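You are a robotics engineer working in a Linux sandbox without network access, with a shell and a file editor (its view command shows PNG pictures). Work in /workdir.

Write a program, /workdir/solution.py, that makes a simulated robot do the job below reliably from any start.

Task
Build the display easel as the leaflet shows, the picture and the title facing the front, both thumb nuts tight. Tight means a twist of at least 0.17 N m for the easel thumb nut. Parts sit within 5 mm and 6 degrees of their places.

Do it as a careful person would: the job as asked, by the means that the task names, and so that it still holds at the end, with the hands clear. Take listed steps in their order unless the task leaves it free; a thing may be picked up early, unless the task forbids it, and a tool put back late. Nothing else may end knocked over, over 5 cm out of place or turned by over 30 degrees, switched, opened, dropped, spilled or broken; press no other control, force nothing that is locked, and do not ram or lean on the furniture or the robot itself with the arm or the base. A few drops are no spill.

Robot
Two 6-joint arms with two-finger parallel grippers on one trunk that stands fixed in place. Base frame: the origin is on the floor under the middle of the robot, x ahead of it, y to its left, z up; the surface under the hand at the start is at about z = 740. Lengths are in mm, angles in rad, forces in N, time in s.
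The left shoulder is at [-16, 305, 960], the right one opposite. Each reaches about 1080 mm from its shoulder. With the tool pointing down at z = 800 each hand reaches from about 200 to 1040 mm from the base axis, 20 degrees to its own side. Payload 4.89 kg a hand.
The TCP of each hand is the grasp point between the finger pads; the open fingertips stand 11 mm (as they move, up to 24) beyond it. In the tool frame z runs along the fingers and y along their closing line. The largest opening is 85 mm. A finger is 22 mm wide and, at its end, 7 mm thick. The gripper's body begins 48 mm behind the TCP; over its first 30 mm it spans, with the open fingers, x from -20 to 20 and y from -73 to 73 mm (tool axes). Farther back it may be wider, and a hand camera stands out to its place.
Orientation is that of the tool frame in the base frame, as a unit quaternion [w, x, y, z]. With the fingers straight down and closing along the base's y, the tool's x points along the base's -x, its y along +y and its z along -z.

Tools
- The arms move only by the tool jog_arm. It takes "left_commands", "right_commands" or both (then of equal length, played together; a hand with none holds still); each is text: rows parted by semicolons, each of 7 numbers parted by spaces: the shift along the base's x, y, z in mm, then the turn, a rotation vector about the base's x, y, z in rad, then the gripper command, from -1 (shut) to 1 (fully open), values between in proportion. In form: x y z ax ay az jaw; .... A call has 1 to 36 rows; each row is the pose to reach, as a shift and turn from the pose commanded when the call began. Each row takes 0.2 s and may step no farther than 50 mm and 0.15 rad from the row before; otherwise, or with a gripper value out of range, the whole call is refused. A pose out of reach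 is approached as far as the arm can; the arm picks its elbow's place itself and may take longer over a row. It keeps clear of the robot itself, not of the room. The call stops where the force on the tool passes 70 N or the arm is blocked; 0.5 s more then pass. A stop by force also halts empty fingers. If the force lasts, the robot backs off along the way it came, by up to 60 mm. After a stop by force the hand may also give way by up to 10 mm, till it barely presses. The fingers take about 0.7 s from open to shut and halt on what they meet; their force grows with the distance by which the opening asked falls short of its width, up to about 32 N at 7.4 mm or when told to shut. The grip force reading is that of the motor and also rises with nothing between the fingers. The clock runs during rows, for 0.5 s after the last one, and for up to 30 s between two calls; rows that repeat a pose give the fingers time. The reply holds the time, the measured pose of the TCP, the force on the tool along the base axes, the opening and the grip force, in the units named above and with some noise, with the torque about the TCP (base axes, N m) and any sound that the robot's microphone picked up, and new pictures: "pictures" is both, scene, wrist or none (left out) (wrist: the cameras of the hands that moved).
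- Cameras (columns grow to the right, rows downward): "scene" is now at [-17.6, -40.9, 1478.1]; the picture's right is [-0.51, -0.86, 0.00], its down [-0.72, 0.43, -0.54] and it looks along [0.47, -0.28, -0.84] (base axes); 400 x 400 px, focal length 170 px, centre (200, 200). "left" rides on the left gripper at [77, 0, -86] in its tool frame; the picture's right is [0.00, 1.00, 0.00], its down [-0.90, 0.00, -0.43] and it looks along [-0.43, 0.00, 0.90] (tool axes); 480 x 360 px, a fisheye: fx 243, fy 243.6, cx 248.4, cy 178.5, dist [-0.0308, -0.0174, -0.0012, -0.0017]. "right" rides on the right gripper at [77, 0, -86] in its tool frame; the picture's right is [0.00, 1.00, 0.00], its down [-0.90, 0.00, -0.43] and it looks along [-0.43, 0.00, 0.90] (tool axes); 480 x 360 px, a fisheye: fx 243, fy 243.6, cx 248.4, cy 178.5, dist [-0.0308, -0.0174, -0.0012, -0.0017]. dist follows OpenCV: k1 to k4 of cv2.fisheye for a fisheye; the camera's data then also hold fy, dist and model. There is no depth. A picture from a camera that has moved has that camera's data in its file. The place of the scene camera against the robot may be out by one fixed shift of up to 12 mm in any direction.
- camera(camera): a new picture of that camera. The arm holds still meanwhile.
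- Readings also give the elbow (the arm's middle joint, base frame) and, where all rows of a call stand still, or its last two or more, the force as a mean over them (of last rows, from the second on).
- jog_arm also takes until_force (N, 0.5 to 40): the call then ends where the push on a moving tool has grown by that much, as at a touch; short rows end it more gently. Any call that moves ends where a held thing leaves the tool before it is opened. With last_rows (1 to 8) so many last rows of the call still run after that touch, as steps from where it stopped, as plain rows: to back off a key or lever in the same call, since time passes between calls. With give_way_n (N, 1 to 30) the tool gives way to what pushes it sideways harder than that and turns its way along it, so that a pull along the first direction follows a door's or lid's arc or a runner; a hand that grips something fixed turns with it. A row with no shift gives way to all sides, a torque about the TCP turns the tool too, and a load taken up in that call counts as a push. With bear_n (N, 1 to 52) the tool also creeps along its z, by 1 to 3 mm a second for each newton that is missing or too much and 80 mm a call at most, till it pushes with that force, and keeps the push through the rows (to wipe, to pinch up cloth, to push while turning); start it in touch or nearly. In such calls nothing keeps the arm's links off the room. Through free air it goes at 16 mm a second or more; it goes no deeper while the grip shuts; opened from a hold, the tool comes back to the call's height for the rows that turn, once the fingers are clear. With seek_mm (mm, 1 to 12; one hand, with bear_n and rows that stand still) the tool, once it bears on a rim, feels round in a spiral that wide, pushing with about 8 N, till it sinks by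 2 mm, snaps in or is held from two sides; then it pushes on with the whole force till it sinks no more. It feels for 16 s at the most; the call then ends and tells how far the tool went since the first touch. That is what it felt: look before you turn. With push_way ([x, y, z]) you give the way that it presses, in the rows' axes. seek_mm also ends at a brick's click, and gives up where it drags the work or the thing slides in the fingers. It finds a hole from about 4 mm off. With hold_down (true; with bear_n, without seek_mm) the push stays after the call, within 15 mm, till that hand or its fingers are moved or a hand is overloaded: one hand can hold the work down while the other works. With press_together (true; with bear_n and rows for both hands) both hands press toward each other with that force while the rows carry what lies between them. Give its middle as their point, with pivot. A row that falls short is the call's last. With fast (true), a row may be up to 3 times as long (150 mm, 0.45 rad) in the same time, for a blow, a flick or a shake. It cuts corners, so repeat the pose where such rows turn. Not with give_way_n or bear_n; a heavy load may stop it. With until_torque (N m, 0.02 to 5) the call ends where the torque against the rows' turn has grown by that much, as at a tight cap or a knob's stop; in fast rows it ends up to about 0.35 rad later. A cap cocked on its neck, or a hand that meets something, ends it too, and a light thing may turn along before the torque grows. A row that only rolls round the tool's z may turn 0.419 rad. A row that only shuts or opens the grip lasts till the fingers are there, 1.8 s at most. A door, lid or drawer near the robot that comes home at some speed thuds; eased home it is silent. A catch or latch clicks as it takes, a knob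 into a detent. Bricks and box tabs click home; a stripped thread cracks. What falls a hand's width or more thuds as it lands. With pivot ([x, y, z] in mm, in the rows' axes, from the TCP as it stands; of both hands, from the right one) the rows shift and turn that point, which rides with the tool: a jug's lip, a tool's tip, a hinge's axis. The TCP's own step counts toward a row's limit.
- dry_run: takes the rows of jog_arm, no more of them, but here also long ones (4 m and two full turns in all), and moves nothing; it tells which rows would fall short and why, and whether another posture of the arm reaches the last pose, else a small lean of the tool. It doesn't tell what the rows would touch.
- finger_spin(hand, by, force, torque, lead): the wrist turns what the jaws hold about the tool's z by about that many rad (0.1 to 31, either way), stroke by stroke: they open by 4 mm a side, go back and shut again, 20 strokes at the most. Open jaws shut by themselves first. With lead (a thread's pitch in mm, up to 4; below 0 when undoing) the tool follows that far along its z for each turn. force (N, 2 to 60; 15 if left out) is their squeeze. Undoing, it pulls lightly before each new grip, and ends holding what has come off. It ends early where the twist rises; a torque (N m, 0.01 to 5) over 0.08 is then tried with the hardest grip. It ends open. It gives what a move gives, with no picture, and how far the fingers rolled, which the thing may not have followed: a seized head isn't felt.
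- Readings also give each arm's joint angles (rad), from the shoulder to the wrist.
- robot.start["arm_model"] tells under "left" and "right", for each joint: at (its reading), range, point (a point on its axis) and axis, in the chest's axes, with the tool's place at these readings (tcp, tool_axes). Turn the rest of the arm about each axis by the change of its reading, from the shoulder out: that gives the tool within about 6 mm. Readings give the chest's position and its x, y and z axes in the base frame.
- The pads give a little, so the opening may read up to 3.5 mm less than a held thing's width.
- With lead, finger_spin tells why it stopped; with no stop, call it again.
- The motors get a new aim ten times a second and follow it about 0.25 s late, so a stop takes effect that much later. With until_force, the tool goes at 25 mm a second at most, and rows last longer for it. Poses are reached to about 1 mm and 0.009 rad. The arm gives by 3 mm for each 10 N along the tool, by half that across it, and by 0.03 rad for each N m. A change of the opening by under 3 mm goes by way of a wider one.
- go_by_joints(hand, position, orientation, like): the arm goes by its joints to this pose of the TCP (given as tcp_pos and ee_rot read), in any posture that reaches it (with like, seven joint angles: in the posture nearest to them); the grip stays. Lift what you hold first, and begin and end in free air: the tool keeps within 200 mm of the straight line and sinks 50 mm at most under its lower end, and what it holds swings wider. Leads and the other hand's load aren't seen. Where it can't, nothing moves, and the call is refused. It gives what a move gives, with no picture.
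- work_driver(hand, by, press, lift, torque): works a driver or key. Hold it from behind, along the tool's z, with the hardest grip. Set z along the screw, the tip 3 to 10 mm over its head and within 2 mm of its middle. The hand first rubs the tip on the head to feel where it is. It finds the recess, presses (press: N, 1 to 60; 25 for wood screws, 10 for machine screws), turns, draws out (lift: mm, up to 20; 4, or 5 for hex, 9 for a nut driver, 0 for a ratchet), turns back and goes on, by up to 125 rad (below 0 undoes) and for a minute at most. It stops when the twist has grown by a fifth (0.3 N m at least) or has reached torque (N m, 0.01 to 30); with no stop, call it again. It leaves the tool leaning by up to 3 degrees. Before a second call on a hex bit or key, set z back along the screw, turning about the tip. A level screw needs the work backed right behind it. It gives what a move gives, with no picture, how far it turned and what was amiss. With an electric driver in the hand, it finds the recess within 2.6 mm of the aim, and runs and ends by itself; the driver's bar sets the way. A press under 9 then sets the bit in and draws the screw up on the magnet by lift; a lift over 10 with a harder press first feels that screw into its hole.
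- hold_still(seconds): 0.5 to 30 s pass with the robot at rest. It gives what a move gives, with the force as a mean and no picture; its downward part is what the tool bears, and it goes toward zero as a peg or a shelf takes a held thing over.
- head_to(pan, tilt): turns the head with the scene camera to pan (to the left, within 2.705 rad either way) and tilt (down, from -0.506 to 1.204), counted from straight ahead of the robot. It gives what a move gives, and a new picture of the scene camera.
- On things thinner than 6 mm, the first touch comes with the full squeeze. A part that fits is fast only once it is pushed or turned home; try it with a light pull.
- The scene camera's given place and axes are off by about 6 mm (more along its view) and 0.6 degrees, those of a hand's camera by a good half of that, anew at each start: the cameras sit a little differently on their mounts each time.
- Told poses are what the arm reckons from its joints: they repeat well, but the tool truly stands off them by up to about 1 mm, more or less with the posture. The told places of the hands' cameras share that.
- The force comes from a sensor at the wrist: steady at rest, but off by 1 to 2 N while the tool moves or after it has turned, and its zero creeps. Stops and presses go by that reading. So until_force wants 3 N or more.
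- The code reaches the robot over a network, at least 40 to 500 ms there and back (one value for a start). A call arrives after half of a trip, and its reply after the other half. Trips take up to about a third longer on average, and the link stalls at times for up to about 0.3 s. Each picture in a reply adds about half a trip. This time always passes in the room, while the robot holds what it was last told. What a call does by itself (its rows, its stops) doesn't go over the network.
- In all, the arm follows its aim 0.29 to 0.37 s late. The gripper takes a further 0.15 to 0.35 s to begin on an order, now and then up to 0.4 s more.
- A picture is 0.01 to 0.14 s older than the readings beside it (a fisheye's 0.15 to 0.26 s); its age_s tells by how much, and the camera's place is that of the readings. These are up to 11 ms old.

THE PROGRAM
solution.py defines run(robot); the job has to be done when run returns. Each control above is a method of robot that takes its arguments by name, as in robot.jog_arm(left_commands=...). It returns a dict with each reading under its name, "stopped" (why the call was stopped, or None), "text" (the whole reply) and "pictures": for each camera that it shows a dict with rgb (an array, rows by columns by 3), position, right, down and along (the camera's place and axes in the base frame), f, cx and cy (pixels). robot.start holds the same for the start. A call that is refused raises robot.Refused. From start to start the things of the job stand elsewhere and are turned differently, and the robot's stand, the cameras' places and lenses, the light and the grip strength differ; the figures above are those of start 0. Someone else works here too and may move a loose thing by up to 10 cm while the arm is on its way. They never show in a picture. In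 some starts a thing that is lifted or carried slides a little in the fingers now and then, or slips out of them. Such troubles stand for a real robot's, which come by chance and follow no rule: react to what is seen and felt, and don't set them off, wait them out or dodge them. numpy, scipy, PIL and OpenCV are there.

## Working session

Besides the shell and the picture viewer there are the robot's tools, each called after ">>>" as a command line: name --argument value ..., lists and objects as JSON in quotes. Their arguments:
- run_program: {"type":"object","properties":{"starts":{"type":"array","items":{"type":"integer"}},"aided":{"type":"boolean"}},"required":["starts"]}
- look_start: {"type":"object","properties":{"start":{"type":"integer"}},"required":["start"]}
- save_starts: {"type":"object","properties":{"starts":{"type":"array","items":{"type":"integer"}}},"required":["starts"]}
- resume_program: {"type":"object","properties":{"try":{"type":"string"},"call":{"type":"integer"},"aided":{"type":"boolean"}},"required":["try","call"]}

Start 0 reads:
time_s: 0.0
left_tcp_pos: [556.2, -70.1, 1040.4]
left_ee_rot: [0.0, 0.0, 1.0, 0.0]
left_ft_force: [0.0, 0.0, 0.0]
left_moment: [0.0, 0.0, 0.0]
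left_grip_width: 85.2
left_grasp_force: 0.0
left_joint angles: [0.586, 0.48, 0.0, 1.23, 1.71, 1.571, 0.586]
left_elbow: [220.2, 306.0, 1336.9]
right_tcp_pos: [349.0, -438.0, 1064.6]
right_ee_rot: [0.001, 0.001, 1.0, -0.001]
right_ft_force: [0.0, 0.0, 0.0]
right_moment: [0.0, 0.0, 0.0]
right_grip_width: 85.2
right_grasp_force: 0.1
right_joint angles: [-0.545, -0.588, 0.0, 2.178, 1.592, 1.571, -0.543]
right_elbow: [-137.9, -292.0, 1314.2]
chest position: [0.0, -0.1, 960.0]
chest axes: [[1.0, 0.0004, 0.0], [-0.0004, 1.0, 0.0], [0.0, 0.0, 1.0]]
head pan, tilt: [-0.539, 0.995]
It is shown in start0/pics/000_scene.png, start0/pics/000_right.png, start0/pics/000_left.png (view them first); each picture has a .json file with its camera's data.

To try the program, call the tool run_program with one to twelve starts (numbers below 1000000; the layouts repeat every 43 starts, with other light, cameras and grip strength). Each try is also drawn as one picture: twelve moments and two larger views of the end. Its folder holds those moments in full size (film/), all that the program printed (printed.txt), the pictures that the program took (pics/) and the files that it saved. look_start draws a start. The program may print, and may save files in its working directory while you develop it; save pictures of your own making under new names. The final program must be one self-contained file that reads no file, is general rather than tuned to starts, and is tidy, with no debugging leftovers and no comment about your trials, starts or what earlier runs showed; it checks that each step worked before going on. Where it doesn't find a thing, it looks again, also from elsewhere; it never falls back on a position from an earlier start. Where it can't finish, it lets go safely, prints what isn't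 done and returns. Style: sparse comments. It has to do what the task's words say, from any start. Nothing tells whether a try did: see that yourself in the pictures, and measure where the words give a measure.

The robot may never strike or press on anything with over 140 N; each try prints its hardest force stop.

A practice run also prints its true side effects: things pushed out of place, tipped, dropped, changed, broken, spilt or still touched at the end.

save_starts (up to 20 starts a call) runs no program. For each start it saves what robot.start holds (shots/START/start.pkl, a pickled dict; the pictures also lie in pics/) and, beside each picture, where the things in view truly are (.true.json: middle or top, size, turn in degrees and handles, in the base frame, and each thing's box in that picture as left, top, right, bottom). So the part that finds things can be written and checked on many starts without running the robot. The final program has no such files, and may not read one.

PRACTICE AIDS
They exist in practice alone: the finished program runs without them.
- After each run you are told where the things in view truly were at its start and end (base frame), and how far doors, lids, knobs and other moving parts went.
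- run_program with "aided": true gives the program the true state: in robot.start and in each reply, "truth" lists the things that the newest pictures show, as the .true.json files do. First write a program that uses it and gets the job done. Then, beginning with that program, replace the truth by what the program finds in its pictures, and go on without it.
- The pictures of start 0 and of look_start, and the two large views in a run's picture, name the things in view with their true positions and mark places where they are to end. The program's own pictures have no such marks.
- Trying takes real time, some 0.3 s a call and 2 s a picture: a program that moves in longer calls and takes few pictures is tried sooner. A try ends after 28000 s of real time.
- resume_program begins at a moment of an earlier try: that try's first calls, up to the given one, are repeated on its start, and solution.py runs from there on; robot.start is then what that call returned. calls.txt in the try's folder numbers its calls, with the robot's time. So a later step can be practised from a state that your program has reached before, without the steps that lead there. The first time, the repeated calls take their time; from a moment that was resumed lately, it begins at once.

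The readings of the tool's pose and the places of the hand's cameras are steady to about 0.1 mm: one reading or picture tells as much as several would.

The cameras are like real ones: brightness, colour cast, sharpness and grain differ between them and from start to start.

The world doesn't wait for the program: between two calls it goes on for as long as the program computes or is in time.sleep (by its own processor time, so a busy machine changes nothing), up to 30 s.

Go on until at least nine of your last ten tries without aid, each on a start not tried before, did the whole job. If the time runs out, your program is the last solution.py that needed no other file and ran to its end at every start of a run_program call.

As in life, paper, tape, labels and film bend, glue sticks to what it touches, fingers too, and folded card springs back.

```bash
cd /workdir && ls -laR . | head -50 && for f in start0/pics/*.json; do echo $f; cat $f; echo; done; nproc; free -g; python3 -V; pip list 2>/dev/null
```

```text
.:
total 16
drwxr-xr-x  4 agent agent 4096 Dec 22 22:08 .
drwxr-xr-x 22 root  root  4096 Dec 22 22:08 ..
drwxr-xr-x  2 agent agent 4096 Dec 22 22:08 pics
drwxr-xr-x  3 agent agent 4096 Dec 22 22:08 start0

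./pics:
total 8
drwxr-xr-x 2 agent agent 4096 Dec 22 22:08 .
drwxr-xr-x 4 agent agent 4096 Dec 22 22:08 ..

./start0:
total 12
drwxr-xr-x 3 agent agent 4096 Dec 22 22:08 .
drwxr-xr-x 4 agent agent 4096 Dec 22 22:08 ..
drwxr-xr-x 2 agent agent 4096 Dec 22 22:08 pics

./start0/pics:
total 752
drwxr-xr-x 2 agent agent   4096 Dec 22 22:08 .
drwxr-xr-x 3 agent agent   4096 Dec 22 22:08 ..
-rw-r--r-- 1 agent agent    270 Jan  1  1970 000_left.json
-rw-r--r-- 1 agent agent 251760 Jan  1  1970 000_left.png
-rw-r--r-- 1 agent agent    273 Jan  1  1970 000_right.json
-rw-r--r-- 1 agent agent 224370 Jan  1  1970 000_right.png
-rw-r--r-- 1 agent agent    195 Jan  1  1970 000_scene.json
-rw-r--r-- 1 agent agent 270134 Jan  1  1970 000_scene.png
start0/pics/000_left.json
{"position": [480.1, -69.8, 1125.6], "right": [-0.0006, 1.0, 0.0013], "down": [0.9034, -0.0, 0.4287], "along": [0.4287, 0.0015, -0.9034], "f": 243.0, "cx": 248.4, "cy": 178.5, "fy": 243.6, "dist": [-0.0308, -0.0174, -0.0012, -0.0017], "model": "fisheye", "age_s": 0.186}
start0/pics/000_right.json
{"position": [272.4, -438.1, 1150.4], "right": [0.0009, 1.0, 0.0005], "down": [0.9026, -0.0011, 0.4305], "along": [0.4305, 0.0001, -0.9026], "f": 243.0, "cx": 248.4, "cy": 178.5, "fy": 243.6, "dist": [-0.0308, -0.0174, -0.0012, -0.0017], "model": "fisheye", "age_s": 0.189}
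start0/pics/000_scene.json
{"position": [-17.6, -40.9, 1478.1], "right": [-0.5138, -0.8579, 0.0], "down": [-0.7197, 0.431, -0.5443], "along": [0.467, -0.2797, -0.8389], "f": 170.1, "cx": 200.0, "cy": 200.0, "age_s": 0.024}
2
               total        used        free      shared  buff/cache   available
Mem:               3           0           3           0           0           3
Swap:              0           0           0
Python 3.13.15
```

View /workdir/start0/pics/000_scene.png

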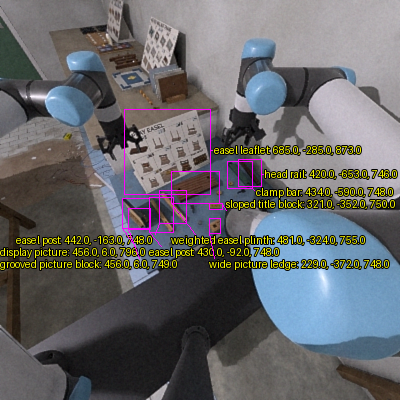

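View /workdir/start0/pics/000_right.png

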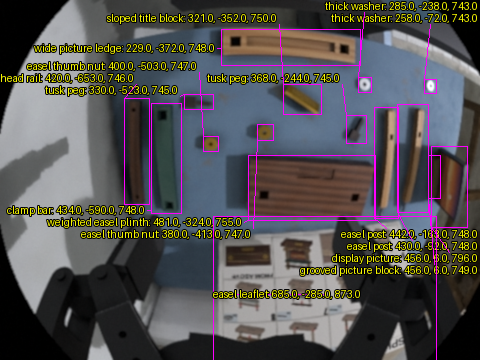

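View /workdir/start0/pics/000_left.png

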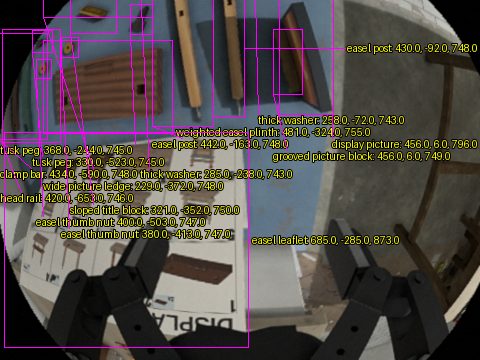

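>>> save_starts --starts '[0,1,2,3,4,5,6,7,8,9,10,11,12,13,14,15,16,17,18,19]'

```text
shots/0: start.pkl, pics/000_scene.true.json, pics/000_right.true.json, pics/000_left.true.json
shots/1: start.pkl, pics/000_scene.true.json, pics/000_right.true.json, pics/000_left.true.json
shots/2: start.pkl, pics/000_scene.true.json, pics/000_right.true.json, pics/000_left.true.json
shots/3: start.pkl, pics/000_scene.true.json, pics/000_right.true.json, pics/000_left.true.json
shots/4: start.pkl, pics/000_scene.true.json, pics/000_right.true.json, pics/000_left.true.json
shots/5: start.pkl, pics/000_scene.true.json, pics/000_right.true.json, pics/000_left.true.json
shots/6: start.pkl, pics/000_scene.true.json, pics/000_right.true.json, pics/000_left.true.json
shots/7: start.pkl, pics/000_scene.true.json, pics/000_right.true.json, pics/000_left.true.json
shots/8: start.pkl, pics/000_scene.true.json, pics/000_right.true.json, pics/000_left.true.json
shots/9: start.pkl, pics/000_scene.true.json, pics/000_right.true.json, pics/000_left.true.json
shots/10: start.pkl, pics/000_scene.true.json, pics/000_right.true.json, pics/000_left.true.json
shots/11: start.pkl, pics/000_scene.true.json, pics/000_right.true.json, pics/000_left.true.json
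shots/12: start.pkl, pics/000_scene.true.json, pics/000_right.true.json, pics/000_left.true.json
shots/13: start.pkl, pics/000_scene.true.json, pics/000_right.true.json, pics/000_left.true.json
shots/14: start.pkl, pics/000_scene.true.json, pics/000_right.true.json, pics/000_left.true.json
shots/15: start.pkl, pics/000_scene.true.json, pics/000_right.true.json, pics/000_left.true.json
shots/16: start.pkl, pics/000_scene.true.json, pics/000_right.true.json, pics/000_left.true.json
shots/17: start.pkl, pics/000_scene.true.json, pics/000_right.true.json, pics/000_left.true.json
shots/18: start.pkl, pics/000_scene.true.json, pics/000_right.true.json, pics/000_left.true.json
shots/19: start.pkl, pics/000_scene.true.json, pics/000_right.true.json, pics/000_left.true.json
```

>>> look_start --start 1

```text
time_s: 0.0
left_tcp_pos: [548.0, 118.6, 1016.0]
left_ee_rot: [0.0, 0.0, 1.0, 0.0]
left_ft_force: [0.0, 0.0, 0.0]
left_moment: [0.0, 0.0, 0.0]
left_grip_width: 85.1
left_grasp_force: 0.1
left_joint angles: [0.318, 0.199, 0.0, 1.679, 1.878, 1.571, 0.318]
left_elbow: [138.1, 387.1, 1376.9]
right_tcp_pos: [637.6, -418.7, 1076.8]
right_ee_rot: [0.0, -0.001, 1.0, 0.0]
right_ft_force: [0.0, 0.0, 0.0]
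right_moment: [0.0, 0.0, 0.0]
right_grip_width: 85.1
right_grasp_force: 0.0
right_joint angles: [-0.232, 0.176, 0.0, 1.548, 1.724, 1.571, -0.234]
right_elbow: [134.1, -430.0, 1378.0]
chest position: [-0.1, 0.0, 960.2]
chest axes: [[1.0, 0.0, 0.0], [0.0, 1.0, 0.0], [0.0, 0.0, 1.0]]
head pan, tilt: [-0.122, 0.833]
pictures: runs/002_start1/pics/000_scene.png, runs/002_start1/pics/000_right.png, runs/002_start1/pics/000_left.png
```

View /workdir/runs/002_start1/pics/000_scene.png

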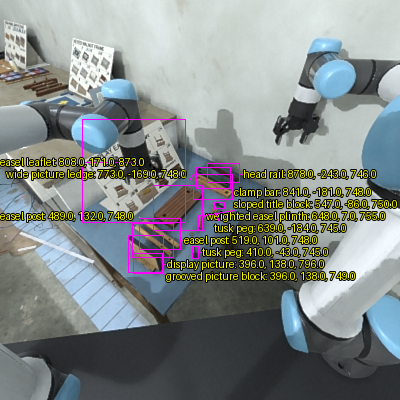

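>>> save_starts --starts '[20,21,22,23,24,25,26,27,28,29,30,31,32,33,34,35,36,37,38,39]'

```text
shots/20: start.pkl, pics/000_scene.true.json, pics/000_right.true.json, pics/000_left.true.json
shots/21: start.pkl, pics/000_scene.true.json, pics/000_right.true.json, pics/000_left.true.json
shots/22: start.pkl, pics/000_scene.true.json, pics/000_right.true.json, pics/000_left.true.json
shots/23: start.pkl, pics/000_scene.true.json, pics/000_right.true.json, pics/000_left.true.json
shots/24: start.pkl, pics/000_scene.true.json, pics/000_right.true.json, pics/000_left.true.json
shots/25: start.pkl, pics/000_scene.true.json, pics/000_right.true.json, pics/000_left.true.json
shots/26: start.pkl, pics/000_scene.true.json, pics/000_right.true.json, pics/000_left.true.json
shots/27: start.pkl, pics/000_scene.true.json, pics/000_right.true.json, pics/000_left.true.json
shots/28: start.pkl, pics/000_scene.true.json, pics/000_right.true.json, pics/000_left.true.json
shots/29: start.pkl, pics/000_scene.true.json, pics/000_right.true.json, pics/000_left.true.json
shots/30: start.pkl, pics/000_scene.true.json, pics/000_right.true.json, pics/000_left.true.json
shots/31: start.pkl, pics/000_scene.true.json, pics/000_right.true.json, pics/000_left.true.json
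shots/32: start.pkl, pics/000_scene.true.json, pics/000_right.true.json, pics/000_left.true.json
shots/33: start.pkl, pics/000_scene.true.json, pics/000_right.true.json, pics/000_left.true.json
shots/34: start.pkl, pics/000_scene.true.json, pics/000_right.true.json, pics/000_left.true.json
shots/35: start.pkl, pics/000_scene.true.json, pics/000_right.true.json, pics/000_left.true.json
shots/36: start.pkl, pics/000_scene.true.json, pics/000_right.true.json, pics/000_left.true.json
shots/37: start.pkl, pics/000_scene.true.json, pics/000_right.true.json, pics/000_left.true.json
shots/38: start.pkl, pics/000_scene.true.json, pics/000_right.true.json, pics/000_left.true.json
shots/39: start.pkl, pics/000_scene.true.json, pics/000_right.true.json, pics/000_left.true.json
```

>>> save_starts --starts '[40,41,42,43,44,45]'

```text
shots/40: start.pkl, pics/000_scene.true.json, pics/000_right.true.json, pics/000_left.true.json
shots/41: start.pkl, pics/000_scene.true.json, pics/000_right.true.json, pics/000_left.true.json
shots/42: start.pkl, pics/000_scene.true.json, pics/000_right.true.json, pics/000_left.true.json
shots/43: start.pkl, pics/000_scene.true.json, pics/000_right.true.json, pics/000_left.true.json
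shots/44: start.pkl, pics/000_scene.true.json, pics/000_right.true.json, pics/000_left.true.json
shots/45: start.pkl, pics/000_scene.true.json, pics/000_right.true.json, pics/000_left.true.json
```

```bash
mkdir -p /workdir/dev /workdir/tmp && cd /workdir && python3 -c "
import matplotlib" ; python3 -c "
import pkgutil
print([m.name for m in pkgutil.iter_modules() if not m.name.startswith('_')])" | tr ',' '\n' | tr -d "' " | tr '\n' ' '
cat > dev/layouts.py <<'E'
import json,pickle,numpy as np,cv2,glob
def things(s):
    out=[]
    for c in('scene','left','right'):
        for t in json.load(open(f'/workdir/shots/{s}/pics/000_{c}.true.json'))['things']:
            if not any(o['name']==t['name'] and o['centre']==t['centre'] for o in out): out.append(t)
    return out
if __name__=='__main__':
  tiles=[]
  for s in range(46):
    T=things(s); d=pickle.load(open(f'/workdir/shots/{s}/start.pkl','rb'))
    im=np.full((330,480,3),255,np.uint8)
    P=lambda x,y:(int(240-y*0.26),int(320-x*0.26))
    for t in T:
        a=np.radians(t['yaw']);L,W,H=t['size']
        if t['name']=='easel post': L,W=16,237
        c=t['centre'];u=np.array([np.cos(a),np.sin(a)]);v=np.array([-u[1],u[0]])
        pts=[P(*(c[:2]+i*L/2*u+j*W/2*v)) for i,j in((1,1),(1,-1),(-1,-1),(-1,1))]
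        col={'weighted easel plinth':(0,0,160),'easel post':(0,140,255),'wide picture ledge':(0,200,200),'clamp bar':(0,140,0),'head rail':(60,60,60),'display picture':(255,0,0),'easel leaflet':(180,180,180)}.get(t['name'],(200,0,200))
        cv2.polylines(im,[np.array(pts)],True,col,1)
        if t['name'] in('weighted easel plinth','display picture','wide picture ledge','clamp bar','easel leaflet'): cv2.line(im,P(*c[:2]),P(*(c[:2]-v*60)),col,1)
    for h in('left','right'): cv2.circle(im,P(*d[h+'_tcp_pos'][:2]),4,(0,0,0),1)
    cv2.circle(im,P(0,0),4,(0,0,0),-1);cv2.circle(im,P(60,420),4,(0,0,0),-1);cv2.circle(im,P(60,-420),4,(0,0,0),-1)
    cv2.putText(im,f'{s} n={len(T)}',(5,15),0,.5,(0,0,0));cv2.rectangle(im,(0,0),(479,329),(0,0,0))
    tiles.append(im)
    p=[t for t in T if 'plinth' in t['name']]
    print(s,len(T),p[0]['centre'] if p else None,p[0]['yaw'] if p else None,d['chest position'],d['head pan, tilt'],d['left_tcp_pos'],d['right_tcp_pos'])
  while len(tiles)%12: tiles.append(tiles[0]*0)
  for k in range(0,len(tiles),12):
    cv2.imwrite(f'/workdir/tmp/lay{k//12}.png',np.vstack([np.hstack(tiles[k+r*3:k+r*3+3]) for r in range(4)]))
  import collections
  S=collections.defaultdict(set)
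  for s in range(46):
    for t in things(s): S[t['name']].add((tuple(t['size']),t['tilt'],tuple(t['foot_top_z'])))
  for k,v in S.items(): print(k,v)
E
python3 dev/layouts.py
```

```text
[cv2 robot_link abc antigravity argparse ast asyncio base64 bdb bisect bz2 cProfile calendar cmd code codecs codeop collections colorsys compileall concurrent configparser contextlib contextvars copy copyreg csv ctypes curses dataclasses datetime dbm decimal difflib dis doctest email encodings ensurepip enum filecmp fileinput fnmatch fractions ftplib functools genericpath getopt getpass gettext glob graphlib gzip hashlib heapq hmac html http idlelib imaplib importlib inspect io ipaddress json keyword linecache locale logging lzma mailbox mimetypes modulefinder multiprocessing netrc ntpath nturl2path numbers opcode operator optparse os pathlib pdb pickle pickletools pkgutil platform plistlib poplib posixpath pprint profile pstats pty py_compile pyclbr pydoc pydoc_data queue quopri random re reprlib rlcompleter runpy sched secrets selectors shelve shlex shutil signal site smtplib socket socketserver sqlite3 sre_compile sre_constants sre_parse ssl stat statistics string stringprep struct subprocess symtable sysconfig tabnanny tarfile tempfile test textwrap this threading timeit tkinter token tokenize tomllib trace traceback tracemalloc tty turtle turtledemo types typing unittest urllib uuid venv warnings wave weakref webbrowser wsgiref xml xmlrpc zipapp zipfile zipimport zoneinfo array binascii cmath fcntl grp math mmap pyexpat readline resource select syslog termios unicodedata xxlimited xxlimited_35 xxsubtype zlib OpenGL PIL absl etils fsspec glfw importlib_resources mujoco numpy scipy typing_extensions zipp] 0 16 [481.0, -324.0, 755.0] -92.0 [0.0, -0.1, 960.0] [-0.539, 0.995] [556.2, -70.1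, 1040.4] [349.0, -438.0, 1064.6]
1 16 [648.0, 7.0, 755.0] -40.0 [-0.1, 0.0, 960.2] [-0.122, 0.833] [548.0, 118.6, 1016.0] [637.6, -418.7, 1076.8]
2 15 [654.0, -350.0, 755.0] -80.0 [0.1, -0.1, 960.0] [-0.435, 0.85] [474.3, -2.5, 1097.4] [426.8, -662.2, 1037.9]
3 15 [647.0, -428.0, 755.0] 102.0 [-0.1, 0.0, 960.2] [-0.449, 0.906] [559.9, -29.1, 1064.1] [445.5, -582.7, 1016.1]
4 16 [526.0, -344.0, 755.0] 77.0 [0.0, -0.1, 959.9] [-0.539, 0.922] [560.8, -5.8, 996.8] [442.6, -616.5, 1055.4]
5 16 [630.0, 82.0, 755.0] -40.0 [0.0, 0.1, 960.0] [0.129, 0.843] [542.3, 261.7, 1004.9] [619.5, -252.5, 1083.2]
6 16 [544.0, -362.0, 755.0] -90.0 [-0.0, 0.1, 959.9] [-0.569, 0.948] [381.6, -71.3, 1076.5] [483.2, -599.1, 1070.3]
7 16 [688.0, 145.0, 755.0] -42.0 [0.1, -0.0, 960.0] [0.103, 0.831] [528.9, 314.7, 1041.0] [512.2, -226.8, 1004.6]
8 16 [689.0, 149.0, 755.0] -37.0 [0.0, 0.1, 960.2] [0.229, 0.89] [667.4, 220.4, 998.0] [638.8, -259.2, 992.5]
9 16 [689.0, 139.0, 755.0] -43.0 [0.1, 0.1, 960.0] [0.201, 0.932] [675.1, 383.4, 1034.7] [625.3, -232.2, 1088.0]
10 16 [683.0, 64.0, 755.0] -39.0 [0.1, -0.1, 959.9] [0.11, 0.934] [533.8, 171.2, 1073.9] [582.3, -250.4, 999.9]
11 16 [579.0, -310.0, 755.0] -77.0 [0.0, 0.1, 959.8] [-0.368, 0.925] [560.1, -24.0, 1055.9] [376.0, -533.4, 1027.7]
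12 16 [552.0, -373.0, 755.0] -81.0 [0.1, -0.0, 959.9] [-0.572, 0.904] [467.7, -78.0, 1015.5] [401.3, -472.4, 987.5]
13 15 [643.0, -440.0, 755.0] 92.0 [-0.1, -0.2, 960.0] [-0.628, 0.902] [468.4, -75.9, 1054.9] [404.6, -539.4, 1031.9]
14 15 [632.0, -370.0, 755.0] -95.0 [-0.2, 0.1, 960.2] [-0.469, 0.908] [559.6, -37.9, 1084.6] [536.6, -583.0, 1081.0]
15 16 [703.0, 116.0, 755.0] -66.0 [-0.0, -0.0, 960.0] [0.147, 0.895] [572.0, 243.1, 985.8] [498.2, -257.7, 1063.4]
16 16 [439.0, -293.0, 755.0] -90.0 [0.1, 0.0, 960.1] [-0.426, 0.965] [559.8, -29.6, 1075.9] [431.9, -484.9, 1008.9]
17 16 [565.0, -291.0, 755.0] -84.0 [-0.1, -0.0, 960.1] [-0.45, 0.937] [560.2, -1.4, 999.3] [401.6, -529.4, 989.6]
18 16 [688.0, 2.0, 755.0] -35.0 [0.0, 0.0, 959.9] [0.009, 0.932] [555.6, 73.4, 1044.2] [634.0, -417.9, 991.6]
19 16 [669.0, 101.0, 755.0] 130.0 [-0.2, 0.0, 960.1] [0.024, 0.925] [522.4, 202.4, 1092.6] [569.4, -211.4, 1035.1]
20 16 [584.0, -321.0, 755.0] -105.0 [-0.1, 0.0, 960.0] [-0.449, 0.887] [555.4, -70.0, 1087.5] [440.8, -520.7, 993.1]
21 14 [633.0, -321.0, 755.0] 70.0 [-0.0, -0.0, 959.8] [-0.398, 0.915] [381.7, -70.1, 1087.1] [478.7, -570.0, 1060.7]
22 16 [620.0, -264.0, 755.0] 90.0 [-0.0, 0.0, 960.0] [-0.365, 0.93] [559.6, -23.5, 988.5] [346.2, -440.3, 1016.2]
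23 16 [652.0, 65.0, 755.0] -48.0 [0.0, -0.2, 960.0] [0.119, 0.829] [709.6, 273.1, 1005.1] [673.1, -342.7, 1069.2]
24 15 [619.0, -400.0, 755.0] -75.0 [-0.1, -0.1, 960.0] [-0.59, 0.883] [466.9, -83.0, 1008.0] [377.6, -534.9, 1029.9]
25 15 [697.0, -323.0, 755.0] -84.0 [-0.1, -0.0, 959.9] [-0.422, 0.864] [470.5, -61.2, 1012.3] [448.1, -481.0, 1040.5]
26 15 [647.0, -408.0, 755.0] -83.0 [-0.1, -0.1, 959.9] [-0.546, 0.864] [560.6, -7.2, 1049.9] [367.9, -468.3, 1065.1]
27 16 [677.0, 163.0, 755.0] -53.0 [-0.0, 0.0, 960.1] [0.185, 0.836] [682.9, 408.8, 1014.2] [631.1, -264.3, 1013.6]
28 16 [541.0, -305.0, 755.0] -90.0 [0.1, 0.2, 959.9] [-0.421, 0.946] [560.2, -8.1, 1006.8] [356.6, -537.6, 1077.1]
29 15 [620.0, -401.0, 755.0] -76.0 [0.1, 0.0, 959.9] [-0.527, 0.84] [558.0, -53.8, 1082.4] [404.7, -506.0, 1040.0]
30 16 [573.0, -304.0, 755.0] -91.0 [-0.0, 0.0, 959.9] [-0.384, 0.908] [559.4, -37.8, 1043.7] [347.9, -497.4, 1034.5]
31 16 [658.0, 141.0, 755.0] -45.0 [-0.0, 0.0, 960.0] [0.265, 0.881] [694.5, 300.6, 1004.5] [647.6, -278.1, 1010.2]
32 16 [644.0, -252.0, 755.0] 90.0 [0.2, 0.1, 960.1] [-0.33, 0.806] [557.6, -56.6, 1032.0] [353.2, -435.2, 1067.4]
33 16 [657.0, 145.0, 755.0] -63.0 [0.1, 0.1, 960.1] [0.171, 1.042] [584.8, 267.1, 1076.4] [643.0, -197.2, 1043.4]
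34 16 [592.0, -327.0, 755.0] -94.0 [-0.1, 0.0, 960.0] [-0.445, 0.918] [556.3, -64.9, 1026.8] [339.5, -518.7, 1054.8]
35 15 [700.0, -333.0, 755.0] -91.0 [-0.0, -0.0, 960.0] [-0.424, 0.871] [558.5, -47.6, 1080.1] [348.4, -440.1, 1096.7]
36 16 [687.0, 172.0, 755.0] -55.0 [0.0, -0.1, 960.1] [0.169, 0.911] [708.4, 311.9, 1022.6] [535.4, -165.8, 1086.2]
37 16 [690.0, 54.0, 755.0] -47.0 [0.1, -0.1, 960.0] [-0.056, 0.991] [548.4, 117.5, 1083.3] [632.3, -399.6, 1067.5]
38 16 [506.0, -287.0, 755.0] -87.0 [-0.0, 0.1, 960.0] [-0.503, 0.969] [558.4, -41.2, 1026.7] [431.8, -531.6, 995.8]
39 16 [519.0, -374.0, 755.0] -88.0 [-0.0, 0.0, 960.0] [-0.557, 0.929] [466.5, -85.1, 1050.2] [469.5, -634.6, 1085.8]
40 16 [659.0, -19.0, 755.0] -43.0 [0.0, -0.1, 960.0] [-0.047, 1.007] [665.9, 292.7, 1047.4] [569.6, -270.7, 1063.9]
41 16 [661.0, 127.0, 755.0] -40.0 [0.0, 0.1, 960.0] [0.267, 0.88] [608.5, 236.3, 1072.0] [524.6, -196.3, 1080.8]
42 15 [634.0, -317.0, 755.0] -107.0 [0.1, -0.0, 960.0] [-0.463, 0.89] [560.1, -7.3, 1085.1] [376.5, -415.7, 1053.6]
43 16 [481.0, -324.0, 755.0] -92.0 [-0.1, -0.0, 960.1] [-0.504, 1.002] [473.3, -26.6, 1008.2] [328.6, -454.9, 1009.7]
44 16 [648.0, 7.0, 755.0] -40.0 [-0.1, -0.1, 960.2] [0.105, 0.93] [555.2, 77.9, 1023.5] [531.7, -428.9, 1013.1]
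45 15 [654.0, -351.0, 755.0] -80.0 [0.1, -0.0, 960.2] [-0.419, 0.848] [468.1, -77.3, 1066.6] [456.0, -643.9, 1070.2]
weighted easel plinth {((230.0, 110.0, 30.0), 0, (740.0, 770.0))}
easel post {((16.0, 16.0, 237.0), 90, (740.0, 756.0))}
tusk peg {((20.0, 46.0, 10.0), 0, (740.0, 750.0))}
thick washer {((22.0, 22.0, 6.0), 0, (740.0, 746.0))}
wide picture ledge {((216.0, 44.0, 16.0), 0, (740.0, 756.0))}
display picture {((140.0, 16.0, 100.0), 0, (746.0, 846.0))}
clamp bar {((208.0, 30.0, 16.0), 0, (740.0, 756.0))}
head rail {((208.0, 24.0, 12.0), 0, (740.0, 752.0))}
sloped title block {((64.0, 18.0, 20.0), 0, (740.0, 760.0))}
easel thumb nut {((25.0, 25.0, 14.0), 0, (740.0, 754.0))}
grooved picture block {((100.0, 50.0, 18.0), 0, (740.0, 758.0))}
easel leaflet {((420.0, 193.0, 265.0), 0, (740.0, 1005.0))}
press-on hanger {((18.0, 37.0, 9.0), 0, (945.0, 954.0))}Traceback (most recent call last):
  File "<string>", line 2, in <module>
    import matplotlib
ModuleNotFoundError: No module named 'matplotlib'
```

View /workdir/tmp/lay0.png

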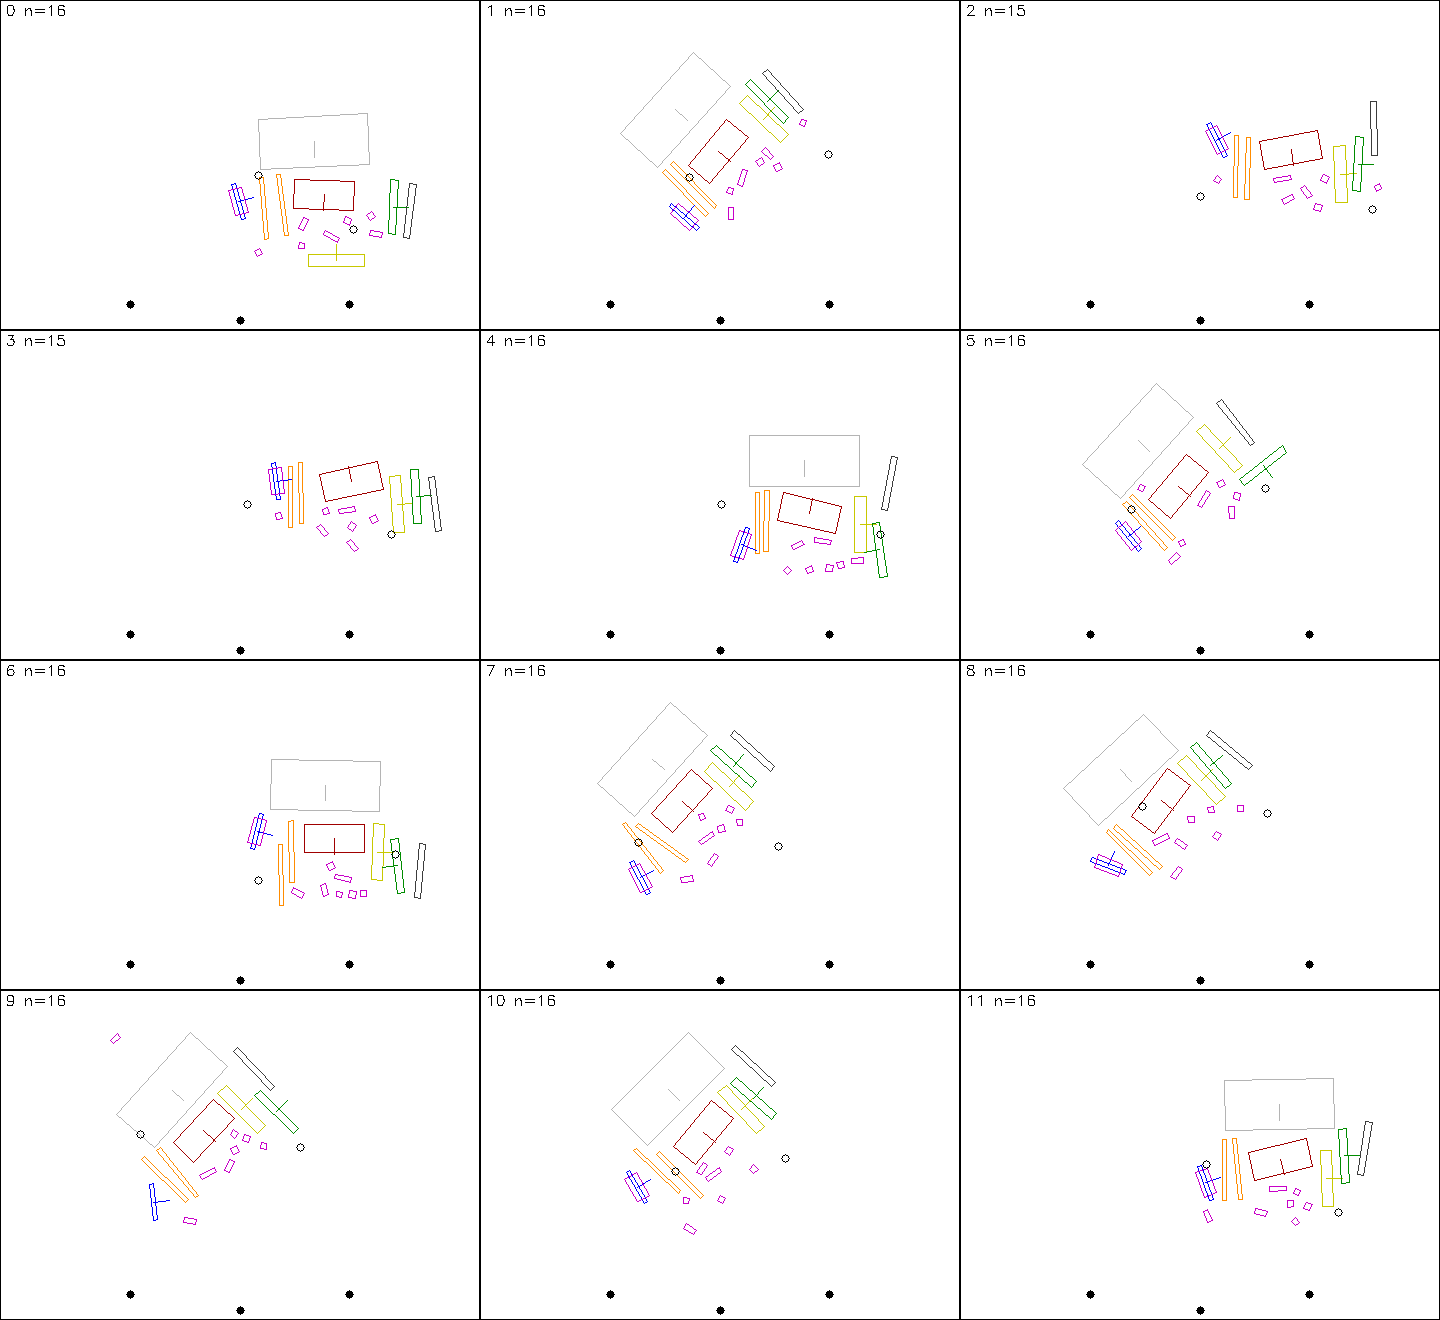

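View /workdir/tmp/lay1.png

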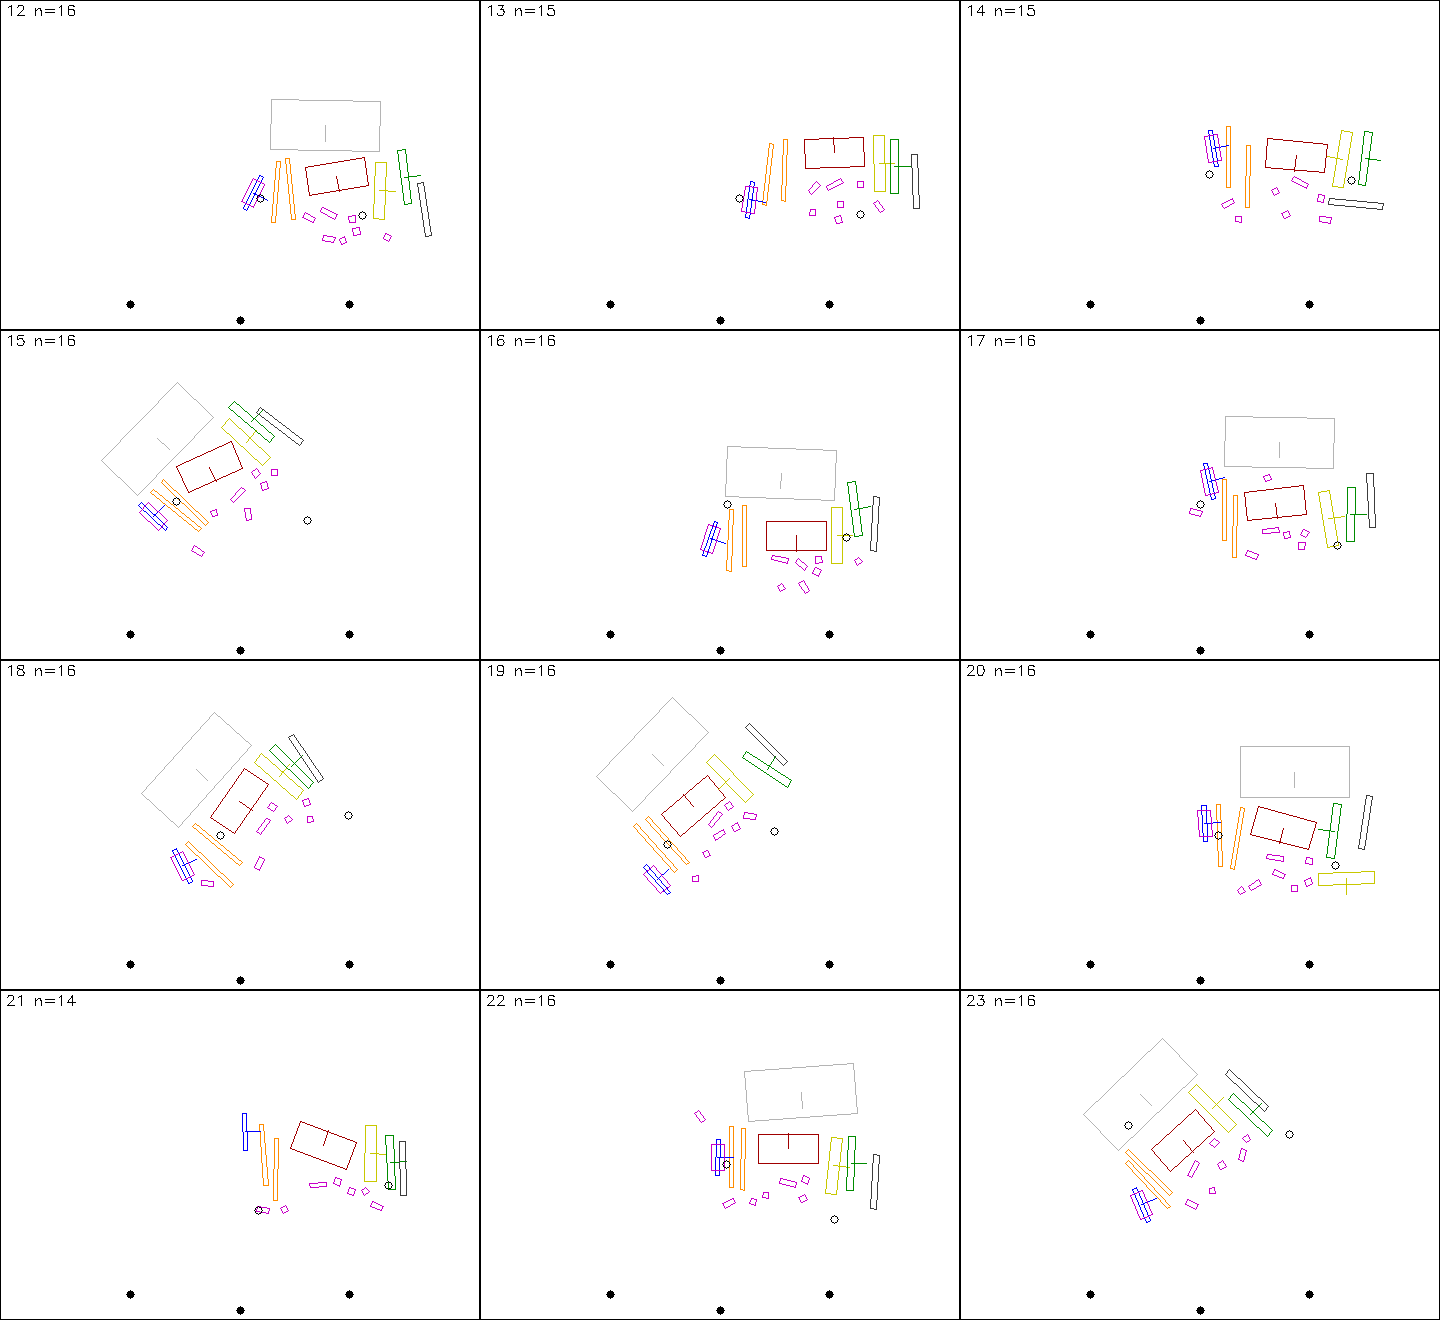

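```bash
cd /workdir && cat > dev/mont.py <<'E'
import sys,cv2,numpy as np
def mont(files,out,cols=3,scale=1.0,rot=False):
    ims=[cv2.imread(f) if isinstance(f,str) else f for f in files]
    if rot: ims=[i[::-1,::-1] for i in ims]
    ims=[cv2.resize(i,None,fx=scale,fy=scale,interpolation=cv2.INTER_CUBIC if scale>1 else cv2.INTER_AREA) for i in ims]
    h=max(i.shape[0] for i in ims);w=max(i.shape[1] for i in ims)
    rows=(len(ims)+cols-1)//cols
    M=np.zeros((rows*h,cols*w,3),np.uint8)
    for k,i in enumerate(ims):
        i=i.copy()
        if isinstance(files[k],str): cv2.putText(i,'/'.join(files[k].split('/')[-3:]).replace('pics/','')[-30:],(3,12),0,.4,(0,255,255))
        M[k//cols*h:k//cols*h+i.shape[0],k%cols*w:k%cols*w+i.shape[1]]=i
    cv2.imwrite(out,M)
if __name__=='__main__':
    mont(sys.argv[5:],sys.argv[1],int(sys.argv[2]),float(sys.argv[3]),int(sys.argv[4]))
E
python3 dev/mont.py tmp/a.png 3 1 0 shots/{2,3,5,21}/pics/000_{scene,left,right}.png
```

```text
(no output)
```

View /workdir/tmp/a.png

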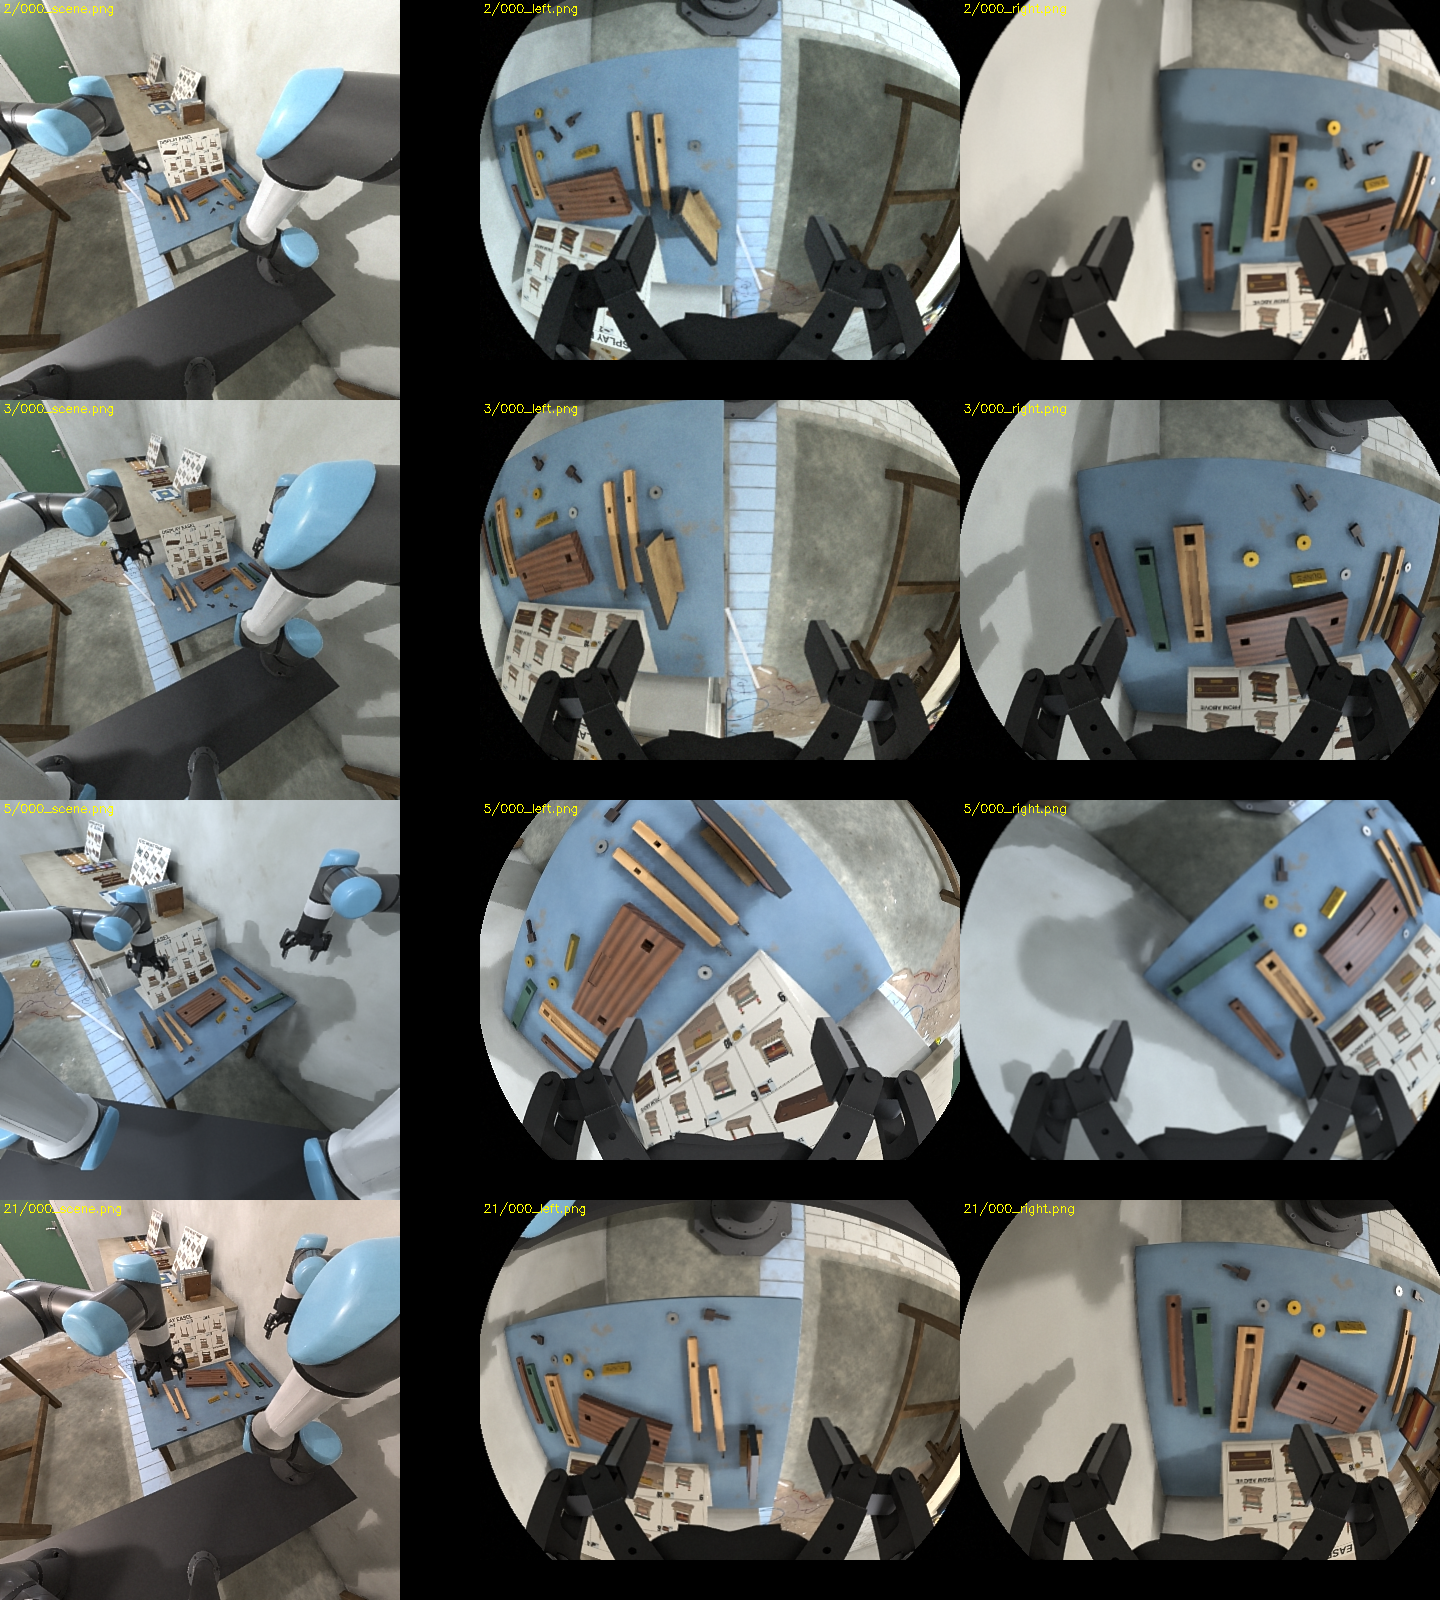

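```bash
cd /workdir && cat > dev/base0.py <<'E'
import numpy as np, cv2, pickle, json
from scipy.spatial.transform import Rotation as Rot
CAM_P=np.array([77.,0,-86]); CA=np.arcsin(0.43)
CAM_R=np.array([[0,1,0],[-np.cos(CA),0,-np.sin(CA)],[-np.sin(CA),0,np.cos(CA)]]).T
def unit(v): v=np.array(v,float); return v/np.linalg.norm(v)
def qmat(q): return Rot.from_quat([q[1],q[2],q[3],q[0]]).as_matrix()
def rz(a): return Rot.from_rotvec([0,0,a]).as_matrix()
def rv(v): return Rot.from_rotvec(v).as_matrix()
DOWN=np.diag([-1.,1,-1])
def cam_pose(pos,along,right):
    a=unit(along); r=unit(np.array(right)-a*np.dot(a,right)); d=np.cross(a,r)
    R=np.column_stack([r,d,a])@CAM_R.T
    return np.array(pos)-R@CAM_P,R
class Arm:
    def __init__(s,robot,h):
        s.robot,s.h=robot,h; s.r=robot.start
        s.p=np.array(s.r[h+'_tcp_pos']); s.R=qmat(s.r[h+'_ee_rot']); s.jaw=1.
    def meas(s): return np.array(s.r[s.h+'_tcp_pos']),qmat(s.r[s.h+'_ee_rot'])
    def move(s,p=None,R=None,jaw=None,step=45,hold=0,**kw):
        p=s.p if p is None else np.array(p,float); R=s.R if R is None else R
        if jaw is not None: s.jaw=jaw
        d=p-s.p; w=Rot.from_matrix(R@s.R.T).as_rotvec()
        n=max(1,int(np.ceil(max(np.linalg.norm(d)/step,np.linalg.norm(w)/.14))))
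        rows=[list(d*min(k,n)/n)+list(w*min(k,n)/n)+[s.jaw] for k in range(1,n+1+hold)]
        s.r=s.robot.jog_arm(**{s.h+'_commands':'; '.join(' '.join('%.5f'%v for v in r) for r in rows)},**kw)
        s.p,s.R=p,R
        if s.r['stopped']: print('STOP',s.r['stopped']); s.p,s.R=s.meas()
        return s.r
E
cat dev/base0.py > solution.py; cat >> solution.py <<'E'
def run(robot):
    L,A=Arm(robot,'left'),Arm(robot,'right')
    print([m for m in dir(robot) if not m.startswith('_')])
    r=L.move([450,300,1050]); print(r['text']); print({k:v for k,v in r.items() if k not in('text','pictures')})
    yaw=np.radians(3); Z=rz(yaw)
    n=Z@np.array([-.87,0,.5]); up=Z@np.array([.5,0,.87]); left=Z@np.array([0,1.,0])
    c=np.array([665,-286,873.])
    p,R=cam_pose(c+n*300,-n,left); r=A.move(p,R,hold=2,pictures='wrist'); print(r['text'])
    for v in(85,0,-70):
        for u in(160,80,0,-80,-160):
            p,R=cam_pose(c+n*160+up*(v+25)+left*u,-n,left); A.move(p,R,hold=2,pictures='wrist')
    p,R=cam_pose(c+n*300,-n,left); A.move(p,R)
E
```

```text
(no output)
```

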